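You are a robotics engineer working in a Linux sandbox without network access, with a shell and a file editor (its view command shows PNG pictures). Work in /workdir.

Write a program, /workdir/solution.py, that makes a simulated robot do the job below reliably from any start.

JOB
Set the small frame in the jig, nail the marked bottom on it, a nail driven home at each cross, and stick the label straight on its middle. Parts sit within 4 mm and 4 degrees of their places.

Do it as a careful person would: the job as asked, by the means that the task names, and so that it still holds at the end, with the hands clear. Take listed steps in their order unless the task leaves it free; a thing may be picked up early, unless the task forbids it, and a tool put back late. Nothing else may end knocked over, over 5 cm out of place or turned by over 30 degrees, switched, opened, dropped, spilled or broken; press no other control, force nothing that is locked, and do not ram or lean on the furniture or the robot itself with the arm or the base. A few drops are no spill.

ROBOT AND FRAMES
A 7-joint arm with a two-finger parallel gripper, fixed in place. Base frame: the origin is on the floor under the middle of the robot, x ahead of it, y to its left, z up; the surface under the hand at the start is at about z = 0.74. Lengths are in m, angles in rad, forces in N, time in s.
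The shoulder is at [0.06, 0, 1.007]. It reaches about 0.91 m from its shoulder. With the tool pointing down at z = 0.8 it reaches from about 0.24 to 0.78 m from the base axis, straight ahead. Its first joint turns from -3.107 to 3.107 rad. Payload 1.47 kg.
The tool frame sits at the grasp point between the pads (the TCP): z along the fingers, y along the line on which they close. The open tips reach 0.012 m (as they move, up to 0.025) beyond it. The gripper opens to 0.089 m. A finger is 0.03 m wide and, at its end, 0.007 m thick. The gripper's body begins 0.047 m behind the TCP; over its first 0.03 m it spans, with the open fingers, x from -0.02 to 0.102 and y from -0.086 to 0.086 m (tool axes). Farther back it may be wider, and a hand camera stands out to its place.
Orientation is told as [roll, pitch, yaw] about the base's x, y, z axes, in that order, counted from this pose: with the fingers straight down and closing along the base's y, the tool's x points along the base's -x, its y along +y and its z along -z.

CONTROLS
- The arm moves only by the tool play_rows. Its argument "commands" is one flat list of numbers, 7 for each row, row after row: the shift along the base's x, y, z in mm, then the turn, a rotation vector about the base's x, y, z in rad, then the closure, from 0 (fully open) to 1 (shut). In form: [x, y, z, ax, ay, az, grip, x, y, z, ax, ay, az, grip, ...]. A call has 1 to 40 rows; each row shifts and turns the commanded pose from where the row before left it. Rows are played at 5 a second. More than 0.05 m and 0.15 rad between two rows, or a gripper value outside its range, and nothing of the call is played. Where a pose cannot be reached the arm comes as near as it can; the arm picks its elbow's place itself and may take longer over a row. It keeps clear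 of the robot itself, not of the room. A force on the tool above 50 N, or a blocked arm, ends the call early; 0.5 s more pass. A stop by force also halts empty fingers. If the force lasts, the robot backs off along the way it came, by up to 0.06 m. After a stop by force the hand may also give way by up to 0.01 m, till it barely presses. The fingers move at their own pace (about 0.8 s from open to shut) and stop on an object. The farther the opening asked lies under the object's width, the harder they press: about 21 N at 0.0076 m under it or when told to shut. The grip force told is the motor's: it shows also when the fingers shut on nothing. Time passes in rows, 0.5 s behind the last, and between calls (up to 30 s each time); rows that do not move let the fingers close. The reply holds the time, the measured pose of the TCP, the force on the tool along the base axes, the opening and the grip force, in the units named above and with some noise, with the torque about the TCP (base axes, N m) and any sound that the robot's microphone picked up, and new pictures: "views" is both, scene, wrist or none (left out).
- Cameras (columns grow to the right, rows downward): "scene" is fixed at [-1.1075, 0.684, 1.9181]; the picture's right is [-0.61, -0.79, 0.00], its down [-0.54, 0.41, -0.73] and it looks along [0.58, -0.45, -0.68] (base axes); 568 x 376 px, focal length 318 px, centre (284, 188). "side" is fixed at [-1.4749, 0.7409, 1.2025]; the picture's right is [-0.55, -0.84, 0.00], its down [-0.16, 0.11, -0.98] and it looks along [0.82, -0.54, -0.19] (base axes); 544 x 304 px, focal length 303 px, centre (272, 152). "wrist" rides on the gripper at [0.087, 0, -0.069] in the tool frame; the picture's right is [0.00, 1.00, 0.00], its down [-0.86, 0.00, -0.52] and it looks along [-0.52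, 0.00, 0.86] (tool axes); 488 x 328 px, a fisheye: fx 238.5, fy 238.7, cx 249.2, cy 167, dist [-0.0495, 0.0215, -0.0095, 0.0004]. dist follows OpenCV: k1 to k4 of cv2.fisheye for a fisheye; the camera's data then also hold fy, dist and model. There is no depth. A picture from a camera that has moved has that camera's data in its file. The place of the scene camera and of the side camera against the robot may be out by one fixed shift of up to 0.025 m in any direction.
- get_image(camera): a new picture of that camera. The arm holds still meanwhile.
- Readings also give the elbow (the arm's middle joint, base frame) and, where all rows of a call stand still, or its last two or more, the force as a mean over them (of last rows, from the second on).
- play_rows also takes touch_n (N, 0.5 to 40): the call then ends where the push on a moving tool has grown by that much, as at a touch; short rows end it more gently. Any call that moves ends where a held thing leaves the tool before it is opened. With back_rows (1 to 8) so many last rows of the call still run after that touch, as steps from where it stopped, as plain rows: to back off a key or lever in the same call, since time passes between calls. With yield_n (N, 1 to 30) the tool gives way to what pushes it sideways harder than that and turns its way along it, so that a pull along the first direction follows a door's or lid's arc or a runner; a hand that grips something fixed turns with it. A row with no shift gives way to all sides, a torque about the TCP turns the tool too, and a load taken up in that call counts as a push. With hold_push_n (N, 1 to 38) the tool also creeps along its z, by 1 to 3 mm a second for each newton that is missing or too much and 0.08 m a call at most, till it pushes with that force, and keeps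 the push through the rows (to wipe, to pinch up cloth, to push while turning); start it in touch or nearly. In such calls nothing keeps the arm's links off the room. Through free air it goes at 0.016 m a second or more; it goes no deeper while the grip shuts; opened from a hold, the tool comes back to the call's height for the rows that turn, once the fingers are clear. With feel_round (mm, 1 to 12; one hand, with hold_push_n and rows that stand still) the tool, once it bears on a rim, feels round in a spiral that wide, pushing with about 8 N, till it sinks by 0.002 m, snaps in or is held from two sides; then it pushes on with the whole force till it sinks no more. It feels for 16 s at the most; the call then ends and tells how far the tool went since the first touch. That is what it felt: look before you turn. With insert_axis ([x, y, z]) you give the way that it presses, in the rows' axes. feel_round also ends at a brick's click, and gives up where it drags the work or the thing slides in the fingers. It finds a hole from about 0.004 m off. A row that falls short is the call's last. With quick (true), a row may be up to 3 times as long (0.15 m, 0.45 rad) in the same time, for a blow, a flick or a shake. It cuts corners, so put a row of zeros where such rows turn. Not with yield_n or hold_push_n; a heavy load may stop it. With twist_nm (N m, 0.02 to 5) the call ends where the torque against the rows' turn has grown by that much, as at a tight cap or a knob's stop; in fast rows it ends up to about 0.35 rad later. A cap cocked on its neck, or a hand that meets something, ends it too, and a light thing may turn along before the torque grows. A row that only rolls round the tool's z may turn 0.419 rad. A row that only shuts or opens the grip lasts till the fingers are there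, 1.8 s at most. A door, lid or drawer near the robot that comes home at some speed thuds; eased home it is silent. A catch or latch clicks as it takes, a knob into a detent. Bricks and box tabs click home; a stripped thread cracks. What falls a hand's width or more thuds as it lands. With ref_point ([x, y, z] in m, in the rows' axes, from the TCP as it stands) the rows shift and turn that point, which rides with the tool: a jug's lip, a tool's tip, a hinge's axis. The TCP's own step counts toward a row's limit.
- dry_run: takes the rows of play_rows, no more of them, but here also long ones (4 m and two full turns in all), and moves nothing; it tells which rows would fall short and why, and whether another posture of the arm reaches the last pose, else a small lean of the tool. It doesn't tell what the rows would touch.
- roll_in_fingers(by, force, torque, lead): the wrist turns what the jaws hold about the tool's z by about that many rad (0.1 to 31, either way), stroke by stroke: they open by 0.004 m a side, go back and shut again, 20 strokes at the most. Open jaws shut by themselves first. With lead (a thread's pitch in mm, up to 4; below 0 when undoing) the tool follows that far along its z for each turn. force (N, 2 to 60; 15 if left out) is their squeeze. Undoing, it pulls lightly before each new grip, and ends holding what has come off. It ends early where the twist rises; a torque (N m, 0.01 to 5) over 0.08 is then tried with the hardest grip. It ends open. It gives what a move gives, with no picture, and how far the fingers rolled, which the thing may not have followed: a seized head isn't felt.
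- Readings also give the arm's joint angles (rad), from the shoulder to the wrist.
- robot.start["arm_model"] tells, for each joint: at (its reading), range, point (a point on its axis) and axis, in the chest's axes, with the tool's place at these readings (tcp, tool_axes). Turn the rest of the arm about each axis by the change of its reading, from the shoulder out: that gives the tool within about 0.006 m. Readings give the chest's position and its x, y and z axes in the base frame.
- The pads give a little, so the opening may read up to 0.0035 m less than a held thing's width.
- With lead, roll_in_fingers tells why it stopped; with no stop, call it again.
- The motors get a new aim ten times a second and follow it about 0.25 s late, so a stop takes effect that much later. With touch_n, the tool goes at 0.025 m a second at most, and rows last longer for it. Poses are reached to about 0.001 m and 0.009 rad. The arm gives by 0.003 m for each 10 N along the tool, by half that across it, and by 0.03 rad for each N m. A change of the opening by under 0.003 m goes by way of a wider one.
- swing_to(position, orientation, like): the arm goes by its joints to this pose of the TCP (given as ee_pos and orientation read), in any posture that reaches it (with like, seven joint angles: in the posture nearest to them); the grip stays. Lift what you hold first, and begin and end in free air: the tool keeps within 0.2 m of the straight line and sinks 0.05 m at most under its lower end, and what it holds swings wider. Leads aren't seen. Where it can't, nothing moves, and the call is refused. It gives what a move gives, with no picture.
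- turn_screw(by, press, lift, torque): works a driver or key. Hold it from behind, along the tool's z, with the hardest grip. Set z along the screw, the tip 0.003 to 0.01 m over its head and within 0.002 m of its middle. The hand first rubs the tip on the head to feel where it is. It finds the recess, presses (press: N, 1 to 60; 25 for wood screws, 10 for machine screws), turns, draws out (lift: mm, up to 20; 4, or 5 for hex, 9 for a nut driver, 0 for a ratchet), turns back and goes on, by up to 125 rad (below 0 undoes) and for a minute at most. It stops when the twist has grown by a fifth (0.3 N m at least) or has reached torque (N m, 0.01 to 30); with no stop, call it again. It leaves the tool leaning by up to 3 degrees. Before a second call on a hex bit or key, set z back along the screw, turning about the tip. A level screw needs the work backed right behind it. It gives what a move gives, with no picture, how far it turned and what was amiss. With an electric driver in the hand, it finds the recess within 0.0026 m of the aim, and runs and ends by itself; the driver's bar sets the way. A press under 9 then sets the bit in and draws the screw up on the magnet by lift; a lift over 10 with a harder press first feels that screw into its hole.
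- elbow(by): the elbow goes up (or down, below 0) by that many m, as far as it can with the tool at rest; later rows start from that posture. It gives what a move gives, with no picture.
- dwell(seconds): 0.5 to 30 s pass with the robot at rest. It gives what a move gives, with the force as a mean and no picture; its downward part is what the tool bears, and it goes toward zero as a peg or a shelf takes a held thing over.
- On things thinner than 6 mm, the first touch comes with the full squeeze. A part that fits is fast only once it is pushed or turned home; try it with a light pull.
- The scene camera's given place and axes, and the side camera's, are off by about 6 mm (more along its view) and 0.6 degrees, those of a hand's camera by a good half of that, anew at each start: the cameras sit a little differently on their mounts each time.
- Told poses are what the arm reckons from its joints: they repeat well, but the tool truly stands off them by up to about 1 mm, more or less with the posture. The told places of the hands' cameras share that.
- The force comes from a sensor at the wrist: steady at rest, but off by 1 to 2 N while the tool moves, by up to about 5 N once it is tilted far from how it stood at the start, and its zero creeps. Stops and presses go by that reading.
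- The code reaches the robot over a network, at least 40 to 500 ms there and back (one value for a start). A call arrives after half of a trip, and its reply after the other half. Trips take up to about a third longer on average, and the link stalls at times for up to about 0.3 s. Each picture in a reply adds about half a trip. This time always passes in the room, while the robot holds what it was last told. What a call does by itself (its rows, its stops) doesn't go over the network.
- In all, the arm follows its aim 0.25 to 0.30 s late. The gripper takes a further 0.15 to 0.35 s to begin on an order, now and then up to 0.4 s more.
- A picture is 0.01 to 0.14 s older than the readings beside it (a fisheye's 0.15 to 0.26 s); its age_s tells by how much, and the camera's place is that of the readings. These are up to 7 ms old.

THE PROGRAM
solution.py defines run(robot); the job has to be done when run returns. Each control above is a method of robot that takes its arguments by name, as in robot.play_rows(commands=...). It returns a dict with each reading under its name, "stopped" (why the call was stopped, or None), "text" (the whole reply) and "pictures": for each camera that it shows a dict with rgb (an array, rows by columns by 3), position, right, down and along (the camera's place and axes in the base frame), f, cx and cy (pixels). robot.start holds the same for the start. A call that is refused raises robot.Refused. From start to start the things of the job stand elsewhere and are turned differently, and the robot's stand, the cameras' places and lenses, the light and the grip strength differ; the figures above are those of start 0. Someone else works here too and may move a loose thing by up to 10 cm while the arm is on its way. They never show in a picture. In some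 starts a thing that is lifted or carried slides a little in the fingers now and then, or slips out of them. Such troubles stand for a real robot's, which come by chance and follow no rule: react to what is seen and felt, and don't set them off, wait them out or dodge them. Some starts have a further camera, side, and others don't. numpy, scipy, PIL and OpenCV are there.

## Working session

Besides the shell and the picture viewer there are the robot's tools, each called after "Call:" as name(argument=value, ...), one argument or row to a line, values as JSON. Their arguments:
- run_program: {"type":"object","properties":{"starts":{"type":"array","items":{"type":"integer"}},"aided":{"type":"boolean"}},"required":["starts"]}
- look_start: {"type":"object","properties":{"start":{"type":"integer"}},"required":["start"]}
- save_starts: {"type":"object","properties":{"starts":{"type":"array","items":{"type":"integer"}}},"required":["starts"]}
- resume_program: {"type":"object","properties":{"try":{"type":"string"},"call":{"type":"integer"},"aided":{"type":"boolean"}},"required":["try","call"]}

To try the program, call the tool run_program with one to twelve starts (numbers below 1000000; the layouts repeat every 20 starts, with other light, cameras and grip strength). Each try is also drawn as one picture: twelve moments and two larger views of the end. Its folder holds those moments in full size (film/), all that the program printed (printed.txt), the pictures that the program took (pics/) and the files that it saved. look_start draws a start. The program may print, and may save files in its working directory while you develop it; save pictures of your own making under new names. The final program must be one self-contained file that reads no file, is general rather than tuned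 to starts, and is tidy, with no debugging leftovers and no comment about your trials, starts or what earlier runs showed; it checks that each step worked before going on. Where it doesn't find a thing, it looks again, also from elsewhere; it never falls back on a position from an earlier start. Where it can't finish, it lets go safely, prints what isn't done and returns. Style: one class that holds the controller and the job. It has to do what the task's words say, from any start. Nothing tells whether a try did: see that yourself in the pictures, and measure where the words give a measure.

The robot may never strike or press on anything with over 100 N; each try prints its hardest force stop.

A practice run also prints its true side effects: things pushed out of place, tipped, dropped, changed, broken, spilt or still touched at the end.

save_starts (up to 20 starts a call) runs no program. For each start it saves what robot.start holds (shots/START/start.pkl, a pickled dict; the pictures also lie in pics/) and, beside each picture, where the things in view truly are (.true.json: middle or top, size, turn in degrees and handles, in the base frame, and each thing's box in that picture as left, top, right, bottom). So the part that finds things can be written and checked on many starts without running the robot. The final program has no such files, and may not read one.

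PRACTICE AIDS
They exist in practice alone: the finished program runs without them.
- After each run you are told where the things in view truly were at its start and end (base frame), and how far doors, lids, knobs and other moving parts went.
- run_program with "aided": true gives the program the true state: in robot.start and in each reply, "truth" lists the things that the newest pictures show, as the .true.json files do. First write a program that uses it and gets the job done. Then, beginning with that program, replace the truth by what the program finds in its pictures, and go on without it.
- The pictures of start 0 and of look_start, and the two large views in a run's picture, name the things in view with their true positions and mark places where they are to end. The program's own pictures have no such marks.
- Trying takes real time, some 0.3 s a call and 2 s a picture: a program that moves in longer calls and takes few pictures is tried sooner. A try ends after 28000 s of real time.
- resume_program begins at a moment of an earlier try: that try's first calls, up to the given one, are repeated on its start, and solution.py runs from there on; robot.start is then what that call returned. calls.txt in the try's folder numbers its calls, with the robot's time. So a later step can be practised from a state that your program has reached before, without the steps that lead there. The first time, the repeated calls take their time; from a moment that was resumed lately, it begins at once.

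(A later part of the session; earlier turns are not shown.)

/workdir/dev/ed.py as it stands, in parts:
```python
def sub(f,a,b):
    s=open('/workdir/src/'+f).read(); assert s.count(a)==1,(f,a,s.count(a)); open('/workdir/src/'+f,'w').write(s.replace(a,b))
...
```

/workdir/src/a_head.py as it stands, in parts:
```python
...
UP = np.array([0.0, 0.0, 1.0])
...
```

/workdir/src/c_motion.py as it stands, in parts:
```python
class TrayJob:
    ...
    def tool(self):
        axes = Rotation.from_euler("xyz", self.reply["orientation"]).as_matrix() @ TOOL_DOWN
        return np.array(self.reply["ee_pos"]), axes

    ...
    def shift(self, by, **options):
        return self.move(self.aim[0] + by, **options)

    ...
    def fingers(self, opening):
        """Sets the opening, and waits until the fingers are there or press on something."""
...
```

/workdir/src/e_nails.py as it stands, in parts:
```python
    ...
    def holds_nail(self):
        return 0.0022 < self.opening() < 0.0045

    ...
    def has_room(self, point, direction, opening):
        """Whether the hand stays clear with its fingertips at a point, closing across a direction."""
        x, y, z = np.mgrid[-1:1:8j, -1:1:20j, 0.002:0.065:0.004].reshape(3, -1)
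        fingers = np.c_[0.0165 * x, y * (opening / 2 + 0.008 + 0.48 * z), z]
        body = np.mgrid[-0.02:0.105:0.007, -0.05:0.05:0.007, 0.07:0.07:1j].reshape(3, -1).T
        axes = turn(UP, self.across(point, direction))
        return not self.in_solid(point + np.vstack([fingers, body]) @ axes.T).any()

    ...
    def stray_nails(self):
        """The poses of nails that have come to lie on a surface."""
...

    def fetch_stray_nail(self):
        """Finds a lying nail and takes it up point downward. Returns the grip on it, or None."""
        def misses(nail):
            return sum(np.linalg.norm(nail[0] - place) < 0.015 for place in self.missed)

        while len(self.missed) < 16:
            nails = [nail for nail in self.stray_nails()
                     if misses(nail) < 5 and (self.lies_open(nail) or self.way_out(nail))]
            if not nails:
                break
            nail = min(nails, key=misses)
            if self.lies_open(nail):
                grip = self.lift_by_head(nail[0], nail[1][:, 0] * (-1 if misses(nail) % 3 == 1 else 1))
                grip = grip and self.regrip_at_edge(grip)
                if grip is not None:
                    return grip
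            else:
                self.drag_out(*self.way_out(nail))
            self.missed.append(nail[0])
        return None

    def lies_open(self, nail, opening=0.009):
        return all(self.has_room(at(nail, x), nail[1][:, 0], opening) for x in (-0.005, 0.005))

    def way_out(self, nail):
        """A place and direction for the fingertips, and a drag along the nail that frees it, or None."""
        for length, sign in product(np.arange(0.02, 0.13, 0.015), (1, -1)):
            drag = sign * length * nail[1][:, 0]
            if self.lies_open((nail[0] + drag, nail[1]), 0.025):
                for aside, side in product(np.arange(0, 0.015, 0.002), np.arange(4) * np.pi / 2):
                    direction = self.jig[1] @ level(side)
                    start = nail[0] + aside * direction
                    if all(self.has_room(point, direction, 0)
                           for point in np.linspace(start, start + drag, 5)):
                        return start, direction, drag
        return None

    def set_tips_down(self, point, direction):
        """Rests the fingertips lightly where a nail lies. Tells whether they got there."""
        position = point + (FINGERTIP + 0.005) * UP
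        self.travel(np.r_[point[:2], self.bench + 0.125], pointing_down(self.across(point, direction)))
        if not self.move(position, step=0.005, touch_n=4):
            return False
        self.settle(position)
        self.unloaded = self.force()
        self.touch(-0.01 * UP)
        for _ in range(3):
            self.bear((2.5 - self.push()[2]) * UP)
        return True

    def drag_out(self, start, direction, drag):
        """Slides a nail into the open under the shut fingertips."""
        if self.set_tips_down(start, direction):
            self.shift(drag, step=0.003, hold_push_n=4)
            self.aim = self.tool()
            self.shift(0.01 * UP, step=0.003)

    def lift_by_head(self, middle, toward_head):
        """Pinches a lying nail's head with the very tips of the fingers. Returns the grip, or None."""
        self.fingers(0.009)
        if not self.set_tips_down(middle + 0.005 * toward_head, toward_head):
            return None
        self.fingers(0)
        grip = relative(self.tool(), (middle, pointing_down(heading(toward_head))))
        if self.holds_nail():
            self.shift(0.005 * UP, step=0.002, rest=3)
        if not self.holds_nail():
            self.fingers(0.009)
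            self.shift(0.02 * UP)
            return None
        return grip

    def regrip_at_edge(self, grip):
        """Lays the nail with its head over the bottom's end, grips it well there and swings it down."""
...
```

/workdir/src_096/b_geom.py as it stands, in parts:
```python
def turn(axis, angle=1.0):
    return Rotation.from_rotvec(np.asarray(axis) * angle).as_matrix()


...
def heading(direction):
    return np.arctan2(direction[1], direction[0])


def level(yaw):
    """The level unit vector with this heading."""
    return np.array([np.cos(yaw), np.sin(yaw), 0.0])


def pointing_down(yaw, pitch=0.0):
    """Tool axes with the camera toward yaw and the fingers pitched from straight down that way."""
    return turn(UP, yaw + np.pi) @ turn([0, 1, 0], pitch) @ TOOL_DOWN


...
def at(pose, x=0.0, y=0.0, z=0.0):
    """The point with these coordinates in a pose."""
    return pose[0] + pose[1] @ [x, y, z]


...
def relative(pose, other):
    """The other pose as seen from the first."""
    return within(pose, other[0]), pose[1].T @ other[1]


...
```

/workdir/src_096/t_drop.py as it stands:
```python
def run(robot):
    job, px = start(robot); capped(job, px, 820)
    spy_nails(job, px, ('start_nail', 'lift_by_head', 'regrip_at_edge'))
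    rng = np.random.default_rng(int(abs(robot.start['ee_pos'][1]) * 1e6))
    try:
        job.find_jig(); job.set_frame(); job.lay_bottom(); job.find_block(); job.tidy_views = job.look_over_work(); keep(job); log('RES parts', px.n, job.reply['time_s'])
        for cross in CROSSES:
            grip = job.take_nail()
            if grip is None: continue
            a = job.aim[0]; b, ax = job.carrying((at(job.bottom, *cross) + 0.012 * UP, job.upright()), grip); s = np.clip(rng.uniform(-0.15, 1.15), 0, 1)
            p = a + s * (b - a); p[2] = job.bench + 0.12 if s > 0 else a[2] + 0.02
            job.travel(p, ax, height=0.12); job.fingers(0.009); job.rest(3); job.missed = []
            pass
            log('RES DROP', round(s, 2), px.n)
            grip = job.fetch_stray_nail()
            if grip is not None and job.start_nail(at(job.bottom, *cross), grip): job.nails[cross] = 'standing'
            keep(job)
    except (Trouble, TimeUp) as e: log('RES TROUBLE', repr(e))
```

```bash
cd /workdir; cat dev/ed.py; python3 - <<'E'
p='/workdir/src/e_nails.py'; s=open(p).read()
a=s.index('    def fetch_stray_nail(self):'); b=s.index('    def set_tips_down(')
s=s[:a]+'''    def fetch_stray_nail(self):
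        """Finds a lying nail and takes it up point downward. Returns the grip on it, or None."""
        def misses(nail):
            return sum(np.linalg.norm(nail[0] - place) < 0.015 for place in self.missed)

        while len(self.missed) < 16:
            nails = [(nail[0], nail[1] @ turn(UP, np.pi * (misses(nail) % 3 == 1)))
                     for nail in self.stray_nails() if misses(nail) < 5]
            nails = [nail for nail in nails if self.lies_open(nail) or self.way_out(nail)]
            if not nails:
                break
            nail = min(nails, key=misses)
            if self.lies_open(nail):
                grip = self.lift_by_head(nail)
                grip = grip and self.regrip_at_edge(grip)
                if grip is not None:
                    return grip
            else:
                self.drag_out(*self.way_out(nail))
            self.missed.append(nail[0])
        return None

    def lies_open(self, nail):
        return self.has_room(at(nail, 0.005), nail[1][:, 0], 0.009)

    def way_out(self, nail):
        """A place and direction for the fingertips, and a drag that frees the nail, or None.

        A drag along the nail comes first, since it rolls under any other.
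        """
        for eighths, length in product((0, 4, 1, 7, 3, 5, 2, 6), np.arange(0.02, 0.13, 0.015)):
            drag = length * nail[1] @ level(eighths * np.pi / 4)
            if all(self.has_room(at(nail, x) + drag, nail[1][:, 0], 0.025) for x in (-0.01, 0.01)):
                for aside, side in product(np.arange(0, 0.015, 0.002), np.arange(4) * np.pi / 2):
                    direction = self.jig[1] @ level(side)
                    start = at(nail, 0.008) + aside * direction
                    if all(self.has_room(point, direction, 0)
                           for point in np.linspace(start, start + drag, 6)):
                        return start, direction, drag
        return None

'''+s[b:]
a=s.index('    def lift_by_head('); b=s.index('        if self.holds_nail():\n            self.shift(0.005 * UP, step=0.002, rest=3)')
s=s[:a]+'''    def lift_by_head(self, nail):
        """Pinches a lying nail's head with the very tips of the fingers. Returns the grip, or None."""
        self.fingers(0.009)
        if not self.set_tips_down(at(nail, 0.005), nail[1][:, 0]):
            return None
        self.fingers(0)
        grip = relative(self.tool(), (nail[0], pointing_down(heading(nail[1][:, 0]))))
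'''+s[b:]
open(p,'w').write(s)
E
python3 dev/stray5.py; cat src/t_drop.py; cat dev/drops.py
```

```text
def sub(f,a,b):
    s=open('/workdir/src/'+f).read(); assert s.count(a)==1,(f,a,s.count(a)); open('/workdir/src/'+f,'w').write(s.replace(a,b))
def between(f,a,b,new):
    s=open('/workdir/src/'+f).read(); assert s.count(a)==1,(f,a,s.count(a)); i=s.index(a); j=s.index(b,i) if b else len(s); open('/workdir/src/'+f,'w').write(s[:i]+new+s[j:])
1
    [185.4  25.2 741.2] y6 False (array([193.3,  28. ]), array([-0.,  1.]), array([22. , 27.2])) 0.0s
17
    [ 84.2  73.7 753.2] y177 False None 0.7s
    [184.9  25.2 741.2] y6 False (array([192.8,  28. ]), array([-0.,  1.]), array([22. , 27.2])) 0.0s
    [254.  -71.  741.2] y-0 False (array([262., -77.]), array([ 0., -1.]), array([80., -0.])) 0.0s
    [254.  -71.  741.2] y80 False (array([255.4, -77.1]), array([ 0., -1.]), array([ -6.1, -34.5])) 0.1s
    [169.    8.  741.2] y138 False (array([163.1,  13.4]), array([ 1., -0.]), array([ -5.8, 109.8])) 0.0s
    [157.   27.  741.2] y90 False (array([157.,  35.]), array([ 1., -0.]), array([ 0., 95.])) 0.0s
    [133.  -54.  753.2] y20 False (array([140.5, -59.3]), array([ 0., -1.]), array([ 99.7, -46.5])) 0.2s
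    [133.   10.  753.2] y90 False (array([143.,  18.]), array([ 1., -0.]), array([-0., 80.])) 0.0s
    [146.   -0.  741.2] y90 False (array([158.,   8.]), array([ 1., -0.]), array([  0., 125.])) 0.0s
    [ 50.  -88.  753.2] y-0 False (array([  58., -100.]), array([ 0., -1.]), array([95., -0.])) 0.0s
    [178.  -20.  741.2] y88 False (array([166.3, -12. ]), array([-1.,  0.]), array([ 2.3, 65. ])) 0.0s
def run(robot):
    job, px = start(robot); capped(job, px, 480); spy_more(job, px)
    spy_nails(job, px, ('lift_by_head',))
    d0 = job.drag_out
    def drag(s, d, g):
        d0(s, d, g); log('RES drag 0 0 0 0', f"{px.rel(s)[0]}d{np.round(d @ job.jig[1])[:2].astype(int)}by{np.round(g @ job.jig[1] * 1e3)[:2].astype(int)}".replace(' ', ','))
    job.drag_out = drag; job.regrip_at_edge = lambda grip: grip
    rng = np.random.default_rng(int(abs(robot.start['ee_pos'][1]) * 1e6))
    try:
        job.find_jig(); job.bottom = (at(job.jig, z=0.052), job.jig[1]); job.find_block(); job.tidy_views = job.look_over_work(); keep(job); log('RES parts', px.n, job.reply['time_s'])
        for k in range(6):
            grip = job.take_nail()
            if grip is None: continue
            job.holes.pop(0)
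            x, y = [(-0.07, rng.uniform(-0.04, 0.04)), (rng.uniform(-0.06, 0.04), 0.045), (rng.uniform(-0.06, 0.04), -0.045), (-0.1, rng.uniform(-0.05, 0.05))][rng.integers(4)]
            job.travel(*job.carrying((at(job.block, x, y, 0.035), job.upright()), grip), height=0.12); job.fingers(0.009); job.rest(3); job.missed = []
            log('RES DROP', px.n)
            if job.fetch_stray_nail() is not None:
                job.travel(at(job.jig, 0, 0, 0.035), job.upright(), height=0.12); job.fingers(0.009); job.rest(2)
    except (Trouble, TimeUp) as e: log('RES TROUBLE', repr(e))
import glob,re,sys
for f in sorted(glob.glob(f'/workdir/runs/{sys.argv[1]}_*/log.txt')):
    print('==',f.split('/')[-2]); last={}
    for l in open(f):
        if 'look_over_work' in l and 'get_image' in l:
            for m in re.finditer(r'nail\(([-\d.]+),([-\d.]+),([-\d.]+)\) y([-\d]+) t(\d+)',l):
                if int(m[5])>25: last[(round(float(m[1])/4),round(float(m[2])/4))]=f"({float(m[1]):.0f},{float(m[2]):.0f},{float(m[3]):.0f})y{int(m[4])%360}"+(f"t{m[5]}" if abs(int(m[5])-88)>3 else '')
        elif 'RES   strays' in l:
            c=[f"({float(a):.0f},{float(b):.0f},{float(z):.0f})y{float(y)%360:.0f}" for a,b,z,y in re.findall(r'\(([-\d.]+),([-\d.]+),([-\d.]+)\) y([-\d.]+)',l)]
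            print('\n  T',*last.values(),'S',len(c),*c[:2],end=' '); last={}
        elif l.startswith('RES DROP'): print('\n DROP',end='')
        elif re.match('RES (lift|regrip|start_n)',l): w=l.split(); print(w[1][:3],w[6],end=' ')
        elif 'TROUBLE' in l and 'TimeUp' not in l: print(l)
    print()
```

```bash
cd /workdir; python3 - <<'E'
exec(open('/workdir/dev/ed.py').read())
sub('e_nails.py','''        A drag along the nail comes first, since it rolls under any other.
        """
        for eighths, length in product((0, 4, 1, 7, 3, 5, 2, 6), np.arange(0.02, 0.13, 0.015)):
            drag = length * nail[1] @ level(eighths * np.pi / 4)
''','''        Drags along the nail are preferred, since it rolls under the others.
        """
        drags = [length * nail[1] @ level(angle)
                 for length in np.arange(0.02, 0.13, 0.015) for angle in np.arange(8) * np.pi / 4]
        for drag in sorted(drags, key=lambda drag: np.linalg.norm(drag @ nail[1] * [1, 3, 0])):
''')
E
sed -i 's/RES   strays/RES   stray_nails/' dev/drops.py; sed -i "s/RES (lift|regrip|start_n)/RES (lift|regrip|start_n|drag)/" dev/drops.py; python3 dev/stray5.py; bash build.sh t_drop.py
```

```text
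1
    [185.4  25.2 741.2] y6 False (array([193.3,  28. ]), array([-0.,  1.]), array([-2.1, 19.9])) 0.0s
17
    [ 84.2  73.7 753.2] y177 False None 0.7s
    [184.9  25.2 741.2] y6 False (array([192.8,  28. ]), array([-0.,  1.]), array([-2.1, 19.9])) 0.0s
    [254.  -71.  741.2] y-0 False (array([262., -77.]), array([ 0., -1.]), array([-24.7, -24.7])) 0.0s
    [254.  -71.  741.2] y80 False (array([255.4, -77.1]), array([ 0., -1.]), array([ -6.1, -34.5])) 0.0s
    [169.    8.  741.2] y138 False (array([163.1,  17.4]), array([-0.,  1.]), array([43.5, 48.3])) 0.1s
    [157.   27.  741.2] y90 False (array([157.,  35.]), array([ 1., -0.]), array([24.7, 24.7])) 0.0s
    [133.  -54.  753.2] y20 False (array([144.5, -51.3]), array([ 1., -0.]), array([-27.5, -58.9])) 0.1s
    [133.   10.  753.2] y90 False (array([143.,  18.]), array([ 1., -0.]), array([-0., 80.])) 0.0s
    [146.   -0.  741.2] y90 False (array([158.,   8.]), array([ 1., -0.]), array([  0., 125.])) 0.1s
    [ 50.  -88.  753.2] y-0 False (array([  58., -100.]), array([ 0., -1.]), array([  0., -20.])) 0.0s
    [178.  -20.  741.2] y88 False (array([166.3, -12. ]), array([-1.,  0.]), array([ 2.3, 65. ])) 0.0s
undefined: []
```

Call:
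run_program(
  starts=[1042,1043,1044,1045,1046,1047,1048,1049,1050,1051,1052,1053],
  aided=true,
)

```text
start 1042: the program ran to its end; ended at 481 s after 270 calls; force stops 0; side effects: none; picture: runs/100_start1042/film.png
truly, at the start (base frame, m): small frame middle [0.076, 0.488, 0.763], turned 152.0 degrees; marked bottom middle [0.19, 0.642, 0.788], turned -45.0 degrees; paper label middle [0.666, 0.262, 0.816], turned -32.0 degrees; peen hammer middle [0.471, 0.063, 0.788], turned -45.0 degrees; label feeder middle [0.694, 0.307, 0.777], turned -32.0 degrees; leaflet middle [0.528, 0.607, 0.873], turned -52.0 degrees
truly, at the end (base frame, m): small frame middle [0.076, 0.488, 0.763], turned 152.0 degrees; marked bottom middle [0.19, 0.642, 0.788], turned -45.0 degrees; wire nail middle [0.53, 0.152, 0.774], turned -45.0 degrees; wire nail middle [0.494, 0.153, 0.741], turned -175.0 degrees; paper label middle [0.666, 0.262, 0.816], turned -32.0 degrees; peen hammer middle [0.471, 0.063, 0.788], turned -45.0 degrees; label feeder middle [0.694, 0.307, 0.777], turned -32.0 degrees; leaflet middle [0.528, 0.607, 0.873], turned -52.0 degrees

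start 1043: the program ran to its end; ended at 481 s after 297 calls; force stops 0; side effects: nj nail5 is still touched; picture: runs/100_start1043/film.png
truly, at the start (base frame, m): small frame middle [0.139, 0.549, 0.763], turned 133.0 degrees; marked bottom middle [0.26, 0.642, 0.788], turned -45.0 degrees; paper label middle [0.736, 0.224, 0.816], turned -37.0 degrees; peen hammer middle [0.542, 0.063, 0.788], turned -45.0 degrees
truly, at the end (base frame, m): small frame middle [0.139, 0.549, 0.763], turned 133.0 degrees; marked bottom middle [0.26, 0.642, 0.788], turned -45.0 degrees; paper label middle [0.736, 0.224, 0.816], turned -37.0 degrees; label feeder middle [0.768, 0.266, 0.777], turned -37.0 degrees; peen hammer middle [0.542, 0.063, 0.788], turned -45.0 degrees; leaflet middle [0.558, 0.621, 0.873], turned -47.0 degrees

start 1044: the program ran to its end; ended at 482 s after 234 calls; force stops 1, the hardest at 53 N; side effects: none; picture: runs/100_start1044/film.png
truly, at the start (base frame, m): small frame middle [0.164, 0.59, 0.763], turned -37.0 degrees; marked bottom middle [0.296, 0.677, 0.788], turned -45.0 degrees; paper label middle [0.731, 0.302, 0.816], turned -61.0 degrees; peen hammer middle [0.577, 0.099, 0.788], turned -45.0 degrees
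truly, at the end (base frame, m): small frame middle [0.164, 0.59, 0.763], turned -37.0 degrees; marked bottom middle [0.296, 0.677, 0.788], turned -45.0 degrees; paper label middle [0.731, 0.302, 0.816], turned -61.0 degrees; peen hammer middle [0.584, 0.089, 0.788], turned -43.0 degrees; label feeder middle [0.778, 0.327, 0.777], turned -61.0 degrees

start 1045: the program ran to its end; ended at 481 s after 241 calls; force stops 0; side effects: none; picture: runs/100_start1045/film.png
truly, at the start (base frame, m): small frame middle [0.042, 0.583, 0.763], turned 126.0 degrees; marked bottom middle [0.19, 0.713, 0.788], turned -45.0 degrees; paper label middle [0.673, 0.287, 0.816], turned -31.0 degrees; peen hammer middle [0.471, 0.134, 0.788], turned -45.0 degrees; leaflet middle [0.568, 0.667, 0.873], turned -46.0 degrees
truly, at the end (base frame, m): small frame middle [0.042, 0.583, 0.763], turned 126.0 degrees; marked bottom middle [0.19, 0.713, 0.788], turned -45.0 degrees; wire nail middle [0.467, 0.335, 0.741], turned -57.0 degrees; wire nail middle [0.5, 0.253, 0.774], turned -45.0 degrees; wire nail middle [0.53, 0.223, 0.774], turned -45.0 degrees; wire nail middle [0.458, 0.317, 0.741], turned -23.0 degrees; paper label middle [0.673, 0.287, 0.816], turned -31.0 degrees; peen hammer middle [0.471, 0.134, 0.788], turned -45.0 degrees; label feeder middle [0.7, 0.332, 0.777], turned -31.0 degrees; leaflet middle [0.568, 0.667, 0.873], turned -46.0 degrees

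start 1046: the program ran to its end; ended at 482 s after 267 calls; force stops 0; side effects: none; picture: runs/100_start1046/film.png
truly, at the start (base frame, m): small frame middle [0.12, 0.494, 0.763], turned -46.0 degrees; marked bottom middle [0.225, 0.607, 0.788], turned -45.0 degrees; paper label middle [0.693, 0.254, 0.816], turned -40.0 degrees; peen hammer middle [0.506, 0.028, 0.788], turned -45.0 degrees
truly, at the end (base frame, m): small frame middle [0.12, 0.494, 0.763], turned -46.0 degrees; marked bottom middle [0.225, 0.607, 0.788], turned -45.0 degrees; wire nail middle [0.633, 0.228, 0.741], turned 29.0 degrees; paper label middle [0.693, 0.254, 0.815], turned -40.0 degrees; peen hammer middle [0.506, 0.028, 0.788], turned -45.0 degrees; label feeder middle [0.727, 0.294, 0.777], turned -40.0 degrees; leaflet middle [0.558, 0.565, 0.873], turned -44.0 degrees

start 1047: the program ran to its end; ended at 482 s after 271 calls; force stops 0; side effects: none; picture: runs/100_start1047/film.png
truly, at the start (base frame, m): small frame middle [0.088, 0.655, 0.763], turned 138.0 degrees; marked bottom middle [0.26, 0.713, 0.788], turned -45.0 degrees; paper label middle [0.698, 0.315, 0.816], turned -78.0 degrees; peen hammer middle [0.542, 0.134, 0.788], turned -45.0 degrees; label feeder middle [0.749, 0.326, 0.777], turned -78.0 degrees
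truly, at the end (base frame, m): small frame middle [0.088, 0.655, 0.763], turned 138.0 degrees; marked bottom middle [0.26, 0.713, 0.788], turned -45.0 degrees; wire nail middle [0.572, 0.253, 0.774], turned -44.0 degrees; wire nail middle [0.601, 0.223, 0.774], turned -45.0 degrees; wire nail middle [0.578, 0.252, 0.771], turned 11.0 degrees; wire nail middle [0.599, 0.281, 0.774], turned -45.0 degrees; wire nail middle [0.629, 0.251, 0.774], turned -45.0 degrees; paper label middle [0.702, 0.331, 0.815], turned -85.0 degrees; peen hammer middle [0.542, 0.134, 0.788], turned -45.0 degrees; leaflet middle [0.583, 0.72, 0.873], turned -57.0 degrees; label feeder middle [0.754, 0.335, 0.777], turned -85.0 degrees

start 1048: the program ran to its end; ended at 482 s after 268 calls; force stops 0; side effects: none; picture: runs/100_start1048/film.png
truly, at the start (base frame, m): small frame middle [0.408, 0.472, 0.763], turned -72.0 degrees; marked bottom middle [0.588, 0.42, 0.788], turned -90.0 degrees; paper label middle [0.6, -0.155, 0.816], turned -101.0 degrees; peen hammer middle [0.378, -0.188, 0.788], turned -90.0 degrees; label feeder middle [0.652, -0.165, 0.777], turned -101.0 degrees; leaflet middle [0.806, 0.239, 0.873], turned -86.0 degrees
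truly, at the end (base frame, m): small frame middle [0.408, 0.472, 0.763], turned -72.0 degrees; marked bottom middle [0.588, 0.42, 0.788], turned -90.0 degrees; wire nail middle [0.483, -0.125, 0.774], turned -90.0 degrees; wire nail middle [0.483, -0.167, 0.774], turned -90.0 degrees; paper label middle [0.6, -0.155, 0.816], turned -101.0 degrees; label feeder middle [0.652, -0.165, 0.777], turned -101.0 degrees; peen hammer middle [0.378, -0.188, 0.788], turned -90.0 degrees; leaflet middle [0.806, 0.239, 0.873], turned -86.0 degrees

start 1049: the program ran to its end; ended at 480 s after 257 calls; force stops 0; side effects: none; picture: runs/100_start1049/film.png
truly, at the start (base frame, m): small frame middle [0.357, 0.413, 0.763], turned 80.0 degrees; marked bottom middle [0.538, 0.37, 0.788], turned -90.0 degrees; paper label middle [0.542, -0.237, 0.816], turned -76.0 degrees; peen hammer middle [0.328, -0.238, 0.788], turned -90.0 degrees; leaflet middle [0.753, 0.108, 0.873], turned -95.0 degrees; label feeder middle [0.593, -0.224, 0.777], turned -76.0 degrees
truly, at the end (base frame, m): small frame middle [0.357, 0.413, 0.763], turned 80.0 degrees; marked bottom middle [0.538, 0.37, 0.788], turned -90.0 degrees; wire nail middle [0.433, -0.133, 0.774], turned -90.0 degrees; wire nail middle [0.433, -0.175, 0.774], turned -90.0 degrees; wire nail middle [0.53, -0.101, 0.741], turned -94.0 degrees; peen hammer middle [0.328, -0.238, 0.788], turned -90.0 degrees; label feeder middle [0.593, -0.224, 0.777], turned -76.0 degrees; leaflet middle [0.753, 0.108, 0.873], turned -95.0 degrees

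start 1050: the program ran to its end; ended at 481 s after 291 calls; force stops 0; side effects: none; picture: runs/100_start1050/film.png
truly, at the start (base frame, m): small frame middle [0.067, 0.519, 0.763], turned -46.0 degrees; marked bottom middle [0.19, 0.642, 0.788], turned -45.0 degrees; paper label middle [0.668, 0.294, 0.816], turned -50.0 degrees; peen hammer middle [0.471, 0.063, 0.788], turned -45.0 degrees
truly, at the end (base frame, m): small frame middle [0.067, 0.519, 0.763], turned -46.0 degrees; marked bottom middle [0.19, 0.642, 0.788], turned -45.0 degrees; wire nail middle [0.486, 0.276, 0.741], turned -15.0 degrees; wire nail middle [0.53, 0.152, 0.774], turned -45.0 degrees; paper label middle [0.668, 0.294, 0.816], turned -50.0 degrees; peen hammer middle [0.471, 0.063, 0.788], turned -45.0 degrees; label feeder middle [0.708, 0.329, 0.777], turned -50.0 degrees; leaflet middle [0.563, 0.608, 0.873], turned -46.0 degrees

start 1051: the program ran to its end; ended at 482 s after 243 calls; force stops 0; side effects: none; picture: runs/100_start1051/film.png
truly, at the start (base frame, m): small frame middle [0.352, 0.428, 0.763], turned 68.0 degrees; marked bottom middle [0.538, 0.42, 0.788], turned -90.0 degrees; paper label middle [0.599, -0.175, 0.816], turned -117.0 degrees; leaflet middle [0.741, 0.219, 0.873], turned -85.0 degrees
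truly, at the end (base frame, m): small frame middle [0.352, 0.428, 0.763], turned 68.0 degrees; marked bottom middle [0.538, 0.42, 0.788], turned -90.0 degrees; wire nail middle [0.477, 0.125, 0.753], turned -178.0 degrees; paper label middle [0.599, -0.175, 0.816], turned -117.0 degrees; label feeder middle [0.646, -0.199, 0.777], turned -117.0 degrees; peen hammer middle [0.328, -0.188, 0.788], turned -90.0 degrees; leaflet middle [0.741, 0.219, 0.873], turned -85.0 degrees

start 1052: the program ran to its end; ended at 481 s after 297 calls; force stops 0; side effects: none; picture: runs/100_start1052/film.png
truly, at the start (base frame, m): small frame middle [0.187, 0.601, 0.763], turned 165.0 degrees; marked bottom middle [0.296, 0.748, 0.788], turned -45.0 degrees; paper label middle [0.751, 0.422, 0.816], turned -72.0 degrees; peen hammer middle [0.577, 0.17, 0.788], turned -45.0 degrees
truly, at the end (base frame, m): small frame middle [0.187, 0.601, 0.763], turned 165.0 degrees; marked bottom middle [0.296, 0.748, 0.788], turned -45.0 degrees; wire nail middle [0.46, 0.498, 0.753], turned 48.0 degrees; paper label middle [0.751, 0.422, 0.816], turned -72.0 degrees; peen hammer middle [0.577, 0.17, 0.788], turned -45.0 degrees; leaflet middle [0.567, 0.747, 0.873], turned -50.0 degrees; label feeder middle [0.801, 0.438, 0.777], turned -72.0 degrees

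start 1053: the program ran to its end; ended at 482 s after 264 calls; force stops 0; side effects: nj nail2 is still touched; picture: runs/100_start1053/film.png
truly, at the start (base frame, m): small frame middle [0.034, 0.695, 0.763], turned 149.0 degrees; marked bottom middle [0.225, 0.748, 0.788], turned -45.0 degrees; paper label middle [0.673, 0.339, 0.816], turned -54.0 degrees; peen hammer middle [0.506, 0.17, 0.788], turned -45.0 degrees
truly, at the end (base frame, m): small frame middle [0.034, 0.695, 0.763], turned 149.0 degrees; marked bottom middle [0.225, 0.748, 0.788], turned -45.0 degrees; wire nail middle [0.431, 0.3, 0.745], turned -16.0 degrees; wire nail middle [0.522, 0.273, 0.752], turned -46.0 degrees; wire nail middle [0.506, 0.356, 0.741], turned -46.0 degrees; paper label middle [0.673, 0.339, 0.816], turned -54.0 degrees; peen hammer middle [0.509, 0.167, 0.788], turned -45.0 degrees; label feeder middle [0.716, 0.37, 0.777], turned -54.0 degrees; leaflet middle [0.562, 0.718, 0.873], turned -54.0 degrees
```

```bash
cd /workdir; python3 dev/drops.py 100 | cut -c1-230
```

```text
== 100_start1042

 DROP
  T S 1 (145,-29,741)y90 dra (157.3,-20.9,740.6)d[1,0]by[,,0,-95] 
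  T S 1 (145,-122,741)y90 lif ok 
 DROP
  T (-2,-1,753)y265 S 0 
 DROP
  T (-2,-1,753)y265 (175,23,741)y2 S 1 (174,25,741)y276 dra (175.0,26.7,740.6)d[0,1]by[13,16] 
  T (182,33,741)y198 S 1 (182,35,741)y282 lif ok 
 DROP
  T (-8,12,753)y108 (-3,-1,753)y266 S 1 (172,-70,741)y267 dra (171.9,-77.6,740.6)d[0,1]by[,-1,-20] 
  T (-3,-1,753)y266 (-8,12,753)y108 S 1 (173,-71,741)y270 dra (166.7,-63.3,740.6)d[-1,,0]by[,,0,-20] 
  T (-8,12,753)y108 (-3,-1,753)y266 S 1 (172,-87,741)y270 lif ok 
 DROP
  T (9,14,753)y253 (-10,17,753)y296 S 2 (144,-40,741)y276 (258,-72,741)y357 
== 100_start1043

 DROP
  T (242,32,741)y27 S 1 (242,33,742)y117 lif ok 
 DROP
  T (-6,-0,753)y270 (191,33,741)y21 S 2 (-6,5,806)y183 (190,36,742)y291 lif None 
  T (-6,-0,753)y270 (191,33,741)y21 S 1 (191,34,742)y291 dra (193.5,27.1,741.9)d[0,1]by[-7,19] 
  T (184,49,741)y17 S 1 (184,49,742)y108 lif ok 
 DROP
  T (-16,-24,753)y274 (-6,-1,753)y270 S 3 (-8,5,806)y0 (-16,-15,806)y312 lif None 
  T (-16,-24,753)y274 (-6,-1,753)y270 S 3 (-14,-16,806)y132 (-8,4,806)y0 lif None 
  T (-16,-24,753)y274 S 3 (-15,-15,806)y312 (-10,4,806)y3 dra (157.1,10.0,741.9)d[-1,,0]by[54,59] 
  T (-6,-1,753)y270 (-16,-24,753)y274 S 3 (-15,-16,806)y132 (-9,4,806)y3 lif None 
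  T (-16,-24,753)y274 (-6,-1,753)y270 S 2 (-15,-16,806)y132 (172,11,742)y240 dra (175.5,27.9,741.9)d[0,1]by[25,43] 
  T (-16,-24,753)y274 S 2 (-17,-14,806)y312 (195,21,742)y174 
== 100_start1044

 DROP
  T S 1 (160,-23,741)y48 dra (165.1,-16.9,740.9)d[1,0]by[,,5,-95] 
  T S 1 (162,-42,741)y21 dra (159.9,-39.0,740.9)d[-1,,0]by[,,45,-117] 
  T S 2 (165,-54,741)y6 (209,-155,741)y270 lif None 
  T S 3 (166,-54,741)y183 (210,-156,741)y270 dra (166.2,-53.4,740.9)d[-1,,0]by[,,3,-50] 
  T S 3 (166,-60,741)y180 (212,-165,741)y117 dra (168.2,-60.0,740.9)d[-1,,0]by[,,0,-65] 
  T S 2 (165,-69,741)y174 (210,-158,741)y87 lif None 
  T S 2 (166,-69,741)y174 (209,-153,741)y270 lif None 
  T S 3 (165,-70,741)y174 (209,-156,741)y270 lif None 
  T S 4 (8,-46,805)y354 (164,-73,741)y171 lif None 
== 100_start1045

 DROP
  T S 1 (168,14,741)y120 dra (164.5,21.0,741.0)d[1,0]by[13,48] 
  T (181,31,741)y271 S 1 (178,30,741)y180 dra (169.8,30.1,741.0)d[0,1]by[,0,20] 
  T (181,46,741)y308 S 1 (179,47,741)y180 lif ok 
 DROP
  T S 1 (169,-29,741)y111 
 DROP
  T (7,-1,753)y45 (208,30,741)y34 S 2 (207,32,741)y126 (169,-29,741)y111 dra (202.0,38.1,741.0)d[1,0]by[-21,,28] 
  T (7,-1,753)y45 (213,38,741)y70 S 2 (169,-29,741)y111 (210,39,741)y342 dra (202.4,41.2,741.0)d[1,0]by[-9,18] 
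  T (7,-1,753)y45 (212,36,741)y201 S 2 (169,-29,741)y114 (211,35,741)y192 dra (202.9,33.5,741.0)d[1,0]by[11,17] 
  T (7,-1,753)y45 (218,39,741)y89 S 2 (169,-28,741)y111 (216,39,741)y180 lif ok 
 DROP
== 100_start1046

 DROP
  T (224,21,741)y102 S 1 (220,19,740)y186 dra (212.3,28.3,740.2)d[0,1]by[22,27] 
  T S 1 (227,20,740)y195 dra (234.6,28.1,740.2)d[0,1]by[18,30] 
  T (234,35,741)y90 S 1 (233,34,740)y177 dra (240.8,33.4,740.2)d[1,0]by[-13,,15] 
  T (257,82,741)y74 S 1 (254,82,740)y171 lif None 
  T (257,82,741)y74 S 1 (254,82,740)y171 lif None 
  T (257,82,741)y74 S 1 (252,82,740)y351 lif None 
  T (257,82,741)y74 S 1 (254,82,740)y171 lif None 
  T (257,82,741)y74 S 1 (254,82,740)y171 lif None 
  T (257,82,741)y74 S 1 (254,82,740)y171 
 DROP
  T (257,82,741)y74 (214,33,741)y4 S 2 (213,35,740)y276 (254,81,740)y171 lif None 
  T (257,82,741)y74 (212,34,741)y5 S 2 (212,35,740)y279 (255,82,740)y171 lif None 
  T (257,82,741)y74 (212,34,741)y5 S 2 (212,35,740)y279 (254,81,740)y171 lif ok 
== 100_start1047

 DROP
  T (238,24,741)y65 S 1 (238,25,740)y159 dra (230.0,28.3,739.9)d[0,1]by[-14,,32] 
  T S 8 (250,-40,770)y147 (338,79,740)y237 lif None 
  T (250,-42,771)y56 S 8 (250,-40,770)y147 (339,78,740)y237 lif None 
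  T (250,-42,771)y56 S 8 (250,-40,770)y147 (319,135,740)y237 lif None 
  T (250,-42,771)y56 S 8 (250,-40,770)y147 (338,79,740)y234 lif None 
  T (250,-42,771)y56 S 8 (250,-40,770)y147 (318,134,740)y237 lif None 
  T (250,-42,771)y56 S 8 (250,-40,770)y147 (319,135,740)y240 lif None 
  T (250,-42,771)y56 S 8 (250,-40,770)y147 (319,135,740)y237 lif None 
  T (250,-42,771)y56 S 8 (250,-40,770)y147 (338,79,740)y237 lif None 
  T (250,-42,771)y56 S 9 (250,-41,770)y144 (303,76,740)y141 lif None 
  T (250,-42,771)y56 S 8 (250,-40,770)y147 (338,78,740)y234 lif None 
  T (250,-42,771)y56 S 8 (250,-41,770)y147 (338,79,740)y237 lif None 
  T (250,-42,771)y56 S 8 (250,-40,770)y147 (339,78,740)y237 lif None 
  T (250,-42,771)y56 S 8 (250,-40,770)y147 (319,135,740)y237 lif None 
  T (250,-42,771)y56 S 8 (250,-41,770)y147 (338,78,740)y237 lif None 
  T (250,-42,771)y56 S 8 (250,-41,770)y147 (338,79,740)y237 
== 100_start1048

 DROP
  T S 0 
 DROP
  T S 1 (174,-48,740)y93 dra (166.0,-39.7,740.0)d[-1,,0]by[,,3,-50] 
  T S 1 (177,-91,740)y267 lif None 
  T S 1 (176,-92,740)y267 lif ok 
 DROP
  T (-7,-1,753)y269 S 2 (-7,6,804)y180 (159,13,740)y60 lif None 
  T (-54,46,753)y315 S 1 (159,12,740)y60 dra (162.8,18.9,740.0)d[1,0]by[25,43] 
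  T (-54,46,753)y315 (181,48,741)y155 S 1 (182,50,740)y243 lif None 
  T (-54,46,753)y315 (181,48,741)y156 S 1 (183,50,740)y243 lif ok 
 DROP
  T (-54,46,753)y315 S 1 (157,16,740)y54 
== 100_start1049

 DROP
  T S 2 (81,-45,804)y177 (144,24,740)y276 lif None 
  T (144,23,741)y4 S 1 (144,23,740)y93 dra (157.6,30.8,740.3)d[1,0]by[33,37] 
  T S 1 (145,24,740)y276 dra (157.8,31.9,740.3)d[1,0]by[32,39] 
  T S 1 (146,26,740)y282 dra (157.7,18.2,740.3)d[1,0]by[27,42] 
  T (153,35,741)y5 S 1 (153,36,740)y276 dra (157.5,28.3,740.3)d[1,0]by[22,27] 
  T (169,58,741)y346 S 1 (169,60,740)y273 lif None 
  T (166,58,741)y185 S 1 (166,60,740)y276 dra (164.8,67.5,740.3)d[1,0]by[,16,-13] 
  T (173,52,741)y357 S 1 (174,53,740)y264 lif None 
  T (171,52,741)y356 S 2 (80,-46,804)y360 (172,54,740)y270 lif None 
  T (171,52,741)y356 S 2 (80,-46,804)y3 (172,53,740)y270 
== 100_start1050

 DROP
  T S 1 (240,-85,740)y258 lif ok 
 DROP
  T (9,-0,753)y273 S 2 (3,5,804)y180 (150,9,740)y276 lif None 
  T S 1 (151,8,740)y96 dra (157.7,15.7,740.4)d[1,0]by[32,39] 
  T (181,48,741)y187 S 1 (181,48,740)y276 lif None 
  T (183,49,741)y191 S 1 (182,49,740)y273 lif ok 
 DROP
  T S 1 (173,24,740)y279 dra (174.0,27.8,740.4)d[0,1]by[12,16] 
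  T (-8,0,753)y238 (180,33,741)y232 S 2 (-8,6,804)y183 (180,33,740)y285 lif None 
  T (-8,0,753)y238 (180,33,741)y232 S 1 (179,34,740)y282 lif ok 
 DROP
== 100_start1051

 DROP
  T S 1 (175,-30,741)y90 dra (167.5,-22.2,741.4)d[-1,,0]by[,,0,-65] 
  T S 1 (175,-89,741)y90 lif ok 
 DROP
  T (253,33,741)y11 S 2 (33,-46,805)y177 (252,35,741)y282 lif None 
  T (-4,-1,753)y272 (253,33,741)y11 S 1 (252,35,741)y282 dra (253.7,28.8,741.4)d[0,1]by[-4,20] 
  T (249,51,741)y10 S 2 (-7,5,805)y3 (248,51,741)y99 lif None 
  T (-4,-1,753)y272 (249,51,741)y10 S 1 (248,52,741)y279 lif None 
  T (-4,-1,753)y272 (252,52,741)y181 S 3 (16,-46,805)y354 (32,-46,805)y186 lif None 
  T (252,52,741)y181 S 1 (251,53,741)y276 
== 100_start1052

 DROP
  T (223,31,741)y41 S 1 (224,32,741)y132 dra (218.2,37.5,740.7)d[1,0]by[-23,,26] 
  T (220,41,741)y62 S 1 (218,42,741)y153 dra (225.4,38.8,740.7)d[1,0]by[-31,,16] 
  T (194,55,741)y62 S 1 (192,57,741)y336 lif None 
  T (196,60,741)y235 S 3 (-22,-45,805)y174 (-60,-45,805)y6 lif None 
  T (196,60,741)y235 S 1 (195,60,741)y150 lif None 
  T (197,61,741)y235 S 3 (14,-45,805)y174 (-8,-45,805)y354 lif None 
  T (197,61,741)y235 S 1 (196,62,741)y147 lif ok 
 DROP
  T (-7,-1,753)y93 S 4 (-8,5,805)y0 (-59,-45,805)y6 lif None 
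  T (-7,-1,753)y93 S 3 (-60,-45,805)y6 (-27,-45,805)y6 lif None 
  T (-7,-1,753)y93 S 6 (-19,-45,805)y174 (-31,-45,805)y6 lif None 
== 100_start1053

 DROP
  T S 0 
 DROP
  T S 0 
 DROP
  T S 1 (179,-62,741)y288 dra (181.2,-76.1,740.6)d[,0,-1]by[,11,-33] 
  T S 1 (185,-88,741)y297 lif ok 
 DROP
  T S 0 
 DROP
  T (7,0,753)y270 S 1 (229,-86,741)y258 lif ok 
 DROP
  T (8,1,753)y270 S 2 (147,-30,741)y282 (176,-20,741)y267 dra (158.3,-37.9,740.6)d[1,0]by[,20,-93] 
  T S 1 (156,-99,741)y303 dra (159.9,-105.3,740.6)d[1,0]by[,11,-17] 
  T (8,1,753)y270 S 2 (163,-112,741)y300 (176,-21,741)y273 
```

```bash
cd /workdir; grep -n -B4 -A2 "q\[.*orce\|50 N" runs/100_start1044/log.txt | grep -v swing | cut -c1-200 | head -20; echo; grep -n -m1 -A22 "set_tips_down" runs/100_start1047/log.txt | cut -c1-170;  echo; grep -n -A14 "set_tips_down<lift" runs/100_start1046/log.txt | cut -c1-170 | head -12; grep -n  "set_tips_down<lift\|lift_by_head<" runs/100_start1047/log.txt | cut -c1-170 | head -14
```

```text
87-RES   stray_nails ['(159.8,-22.8,740.9) y48.0 t0.0']
88-69 set_tips_down<drag_out t138 T(165.7,-16.7,863.5) F(-0.0,0.4,-0.5) w0.0 g21
89-70 set_tips_down<drag_out t142 T(165.7,-16.8,770.6) F(-0.4,0.1,0.3) w0.0 g20
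90-71 set_tips_down<drag_out t144 T(166.1,-17.0,770.8) F(-0.2,0.1,0.1) w0.0 g21
91:72 touch<set_tips_down t146 T(166.4,-16.7,767.8) F(0.1,0.2,1.1) w0.0 g20 q[-1.92 -0.89  2.27  1.67  0.8   0.97  0.83] stopped in row 5: the force on the tool changed by as much as was asked; the co
92-73 touch<set_tips_down t147 T(166.3,-16.8,767.8) F(-0.0,0.3,1.1) w0.0 g20
93-74 set_tips_down<drag_out t148 T(165.5,-16.4,767.6) F(0.4,0.5,1.8) w0.0 g21
--
107-RES   stray_nails ['(162.4,-41.9,740.9) y21.0 t0.0']
108-87 set_tips_down<drag_out t182 T(159.4,-39.5,863.9) F(-0.1,0.4,-0.4) w0.0 g21
109-88 set_tips_down<drag_out t187 T(160.0,-39.3,771.5) F(-0.1,0.0,0.1) w0.0 g21
110-89 set_tips_down<drag_out t189 T(160.0,-39.3,771.5) F(-0.1,0.1,0.1) w0.0 g20
111:90 touch<set_tips_down t191 T(160.3,-38.8,767.8) F(-0.3,0.0,0.6) w0.0 g21 q[-1.88 -0.83  2.27  1.79  0.79  0.91  0.82] stopped in row 6: the force on the tool changed by as much as was asked; the 
112-91 touch<set_tips_down t192 T(160.3,-39.0,767.8) F(-0.2,-0.0,0.5) w0.0 g20
113-92 set_tips_down<drag_out t193 T(160.3,-39.7,767.6) F(0.2,0.4,1.7) w0.0 g20
114-93 set_tips_down<drag_out t195 T(159.8,-39.5,767.5) F(1.1,0.4,2.5) w0.0 g20
115-94 set_tips_down<drag_out t196 T(159.7,-39.6,767.5) F(1.0,0.5,2.7) w0.0 g21
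116:95 drag_out<drag t205 T(181.1,-118.2,765.5) F(-2.3,5.2,2.4) w0.0 g21 q[-1.76 -0.72  2.16  2.06  0.77  0.82  0.68] stopped in row 40: the force on the tool passed its limit at 53 N (the readings ar
117-96 drag_out<drag t207 T(181.2,-117.6,772.0) F(0.8,8.4,-6.2) w0.0 g20
118-RES drag 0 0 0 0 (159.9,-39.0,740.9)d[-1,,0]by[,,45,-117]

77:61 set_tips_down<drag_out t100 T(230.1,28.0,863.2) F(0.1,0.2,-0.1) w0.0 g23
78-62 set_tips_down<drag_out t104 T(229.7,28.1,770.0) F(0.1,0.0,0.2) w0.0 g23
79-63 set_tips_down<drag_out t106 T(229.9,28.2,770.4) F(-0.0,0.1,0.3) w0.0 g23
80-64 touch<set_tips_down t108 T(229.8,28.6,767.1) F(0.0,0.0,1.3) w0.0 g22 q[ 0.13  0.89  0.53  1.43 -0.5   0.96  0.01] stopped in row 7: the force on the tool changed by
81-65 touch<set_tips_down t109 T(229.8,28.7,767.1) F(0.1,-0.1,1.1) w0.0 g22
82-66 set_tips_down<drag_out t110 T(229.3,27.7,766.8) F(-0.1,0.1,2.1) w0.0 g22
83-67 set_tips_down<drag_out t111 T(229.8,27.6,766.7) F(-1.0,0.5,2.7) w0.0 g23
84-68 set_tips_down<drag_out t112 T(229.9,27.6,766.6) F(-0.8,0.4,2.9) w0.0 g23
85-69 drag_out<drag t115 T(217.3,54.3,766.2) F(-1.6,-11.8,3.7) w0.0 g22
86-70 drag_out<drag t117 T(215.5,58.7,777.4) F(0.0,0.0,0.2) w0.0 g23
87-RES drag 0 0 0 0 (230.0,28.3,739.9)d[0,1]by[-14,,32]
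88-71 look_over_work<stray_nails t118 T(215.6,59.0,777.9) F(0.1,0.0,0.2) w0.0 g22
89-72 look_over_work<stray_nails t119 T(215.5,59.1,778.3) F(0.1,-0.0,0.2) w0.0 g23
90-73 look_over_work<stray_nails t121 T(250.0,-49.9,911.3) F(-0.1,-0.2,0.5) w0.0 g23 HEARD thud
91-74 look_over_work<stray_nails get_image  | frame(-381.7,-103.9,763.0) y183 t0 | bottom(-301.2,58.8,788.0) y0 t0 | label(281.4,101.5,815.0) y-40 t0
92-75 look_over_work<stray_nails t123 T(130.2,-49.2,911.9) F(-0.3,0.0,0.3) w0.0 g23
93-76 look_over_work<stray_nails get_image  | frame(-381.7,-103.9,763.0) y183 t0 | bottom(-301.2,58.8,788.0) y0 t0 | label(281.4,101.5,815.0) y-40 t0
94-77 look_over_work<stray_nails t126 T(-20.0,-49.8,911.4) F(-0.2,0.1,0.2) w0.0 g22
95-78 look_over_work<stray_nails get_image  | frame(-381.7,-103.9,763.0) y183 t0 | bottom(-301.2,58.8,788.0) y0 t0 | label(281.4,101.5,815.0) y-40 t0
96-RES   stray_nails ['(249.9,-40.2,769.9) y147.0 t0.0', '(338.5,78.6,739.9) y-123.0 t0.0', '(319.2,134.7,739.9) y-120.0 t0.0', '(327.0,87.0,739.9) y-126.0 t0.0', '(299.7
97-79 lift_by_head<fetch_stray_nail t132 T(-19.9,-49.8,911.4) F(0.1,0.0,0.3) w8.1 g0
98-80 lift_by_head<fetch_stray_nail t133 T(-19.9,-49.8,911.4) F(0.0,0.0,0.3) w8.1 g0
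99-81 set_tips_down<lift_by_head t136 T(330.7,73.1,888.9) F(0.1,0.1,0.7) w8.1 g0

152:126 set_tips_down<lift_by_head t221 T(251.0,83.1,863.8) F(-0.0,0.2,0.2) w7.9 g0
153:127 set_tips_down<lift_by_head t226 T(250.6,83.4,780.6) F(-0.5,-0.4,0.8) w7.9 g0 q[-2.25 -0.84  2.48  1.55  0.6   0.96  0.98] stopped in row 19: the force on the tool
154-128 fetch_stray_nail t227 T(250.7,83.2,780.6) F(-0.3,-0.1,0.8) w7.9 g0
155-RES lift_by_head 5 calls t227 -> None w7.9 g0 (256.8,81.5,741.0) t88 [0.738, 0.744] hand[ 6.5  0.8 39.6]
156-129 look_over_work<stray_nails t228 T(250.6,83.1,780.5) F(-0.1,-0.1,0.6) w0.0 g23
157-130 look_over_work<stray_nails t229 T(250.7,83.2,780.6) F(-0.2,-0.2,0.4) w0.0 g23
158-131 look_over_work<stray_nails t233 T(250.3,-49.9,911.9) F(-0.6,0.1,0.1) w0.0 g22
159-132 look_over_work<stray_nails get_image  | frame(-294.1,-92.9,763.0) y-1 t0 | bottom(-299.7,61.3,788.0) y-0 t0 | nail(256.8,81.5,741.0) y74 t88 | label(280.9,142.3,8
160-133 look_over_work<stray_nails t236 T(130.3,-48.8,912.1) F(-1.2,-0.1,0.0) w0.0 g23
161-134 look_over_work<stray_nails get_image  | frame(-294.1,-92.9,763.0) y-1 t0 | bottom(-299.7,61.3,788.0) y-0 t0 | nail(256.8,81.5,741.0) y74 t88 | label(280.9,142.3,8
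162-135 look_over_work<stray_nails t238 T(-19.9,-49.7,911.5) F(-0.9,0.0,0.1) w0.0 g23
163-136 look_over_work<stray_nails get_image  | frame(-294.1,-92.9,763.0) y-1 t0 | bottom(-299.7,61.3,788.0) y-0 t0 | nail(256.8,81.5,741.0) y74 t88 | label(280.9,142.3,8
97:79 lift_by_head<fetch_stray_nail t132 T(-19.9,-49.8,911.4) F(0.1,0.0,0.3) w8.1 g0
98:80 lift_by_head<fetch_stray_nail t133 T(-19.9,-49.8,911.4) F(0.0,0.0,0.3) w8.1 g0
99:81 set_tips_down<lift_by_head t136 T(330.7,73.1,888.9) F(0.1,0.1,0.7) w8.1 g0
100:82 set_tips_down<lift_by_head t139 T(330.8,73.0,839.2) F(0.1,-0.4,1.2) w8.1 g0 q[ 0.25  1.12  0.39  0.72 -0.36  1.35  0.29] stopped in row 13: the force on the tool c
112:92 lift_by_head<fetch_stray_nail t157 T(-19.4,-49.0,911.2) F(-0.1,0.0,0.3) w8.1 g0
113:93 lift_by_head<fetch_stray_nail t158 T(-19.4,-49.0,911.2) F(-0.1,0.0,0.3) w8.1 g0
114:94 set_tips_down<lift_by_head t160 T(266.4,102.7,890.7) F(-0.1,0.4,0.1) w8.1 g0
115:95 set_tips_down<lift_by_head t164 T(265.9,102.6,840.3) F(-0.1,-0.3,1.0) w8.1 g0 q[ 0.36  1.11  0.35  0.73 -0.33  1.31  0.3 ] stopped in row 13: the force on the tool
127:105 lift_by_head<fetch_stray_nail t181 T(-19.5,-49.7,912.0) F(-0.0,0.2,0.3) w8.1 g0
128:106 lift_by_head<fetch_stray_nail t182 T(-19.4,-49.7,912.0) F(-0.0,0.2,0.3) w8.1 g0
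129:107 set_tips_down<lift_by_head t185 T(295.2,81.8,864.0) F(0.0,0.3,-0.1) w8.1 g0
130:108 set_tips_down<lift_by_head t187 T(296.1,82.1,840.3) F(-0.5,-0.4,1.2) w7.5 g0 q[ 0.21  1.13  0.61  0.76 -0.56  1.36 -1.05] stopped in row 7: the force on the tool 
142:118 lift_by_head<fetch_stray_nail t205 T(-20.2,-49.3,911.1) F(-0.1,0.2,0.3) w8.1 g0
143:119 lift_by_head<fetch_stray_nail t206 T(-20.2,-49.3,911.1) F(-0.2,0.1,0.3) w8.1 g0
```

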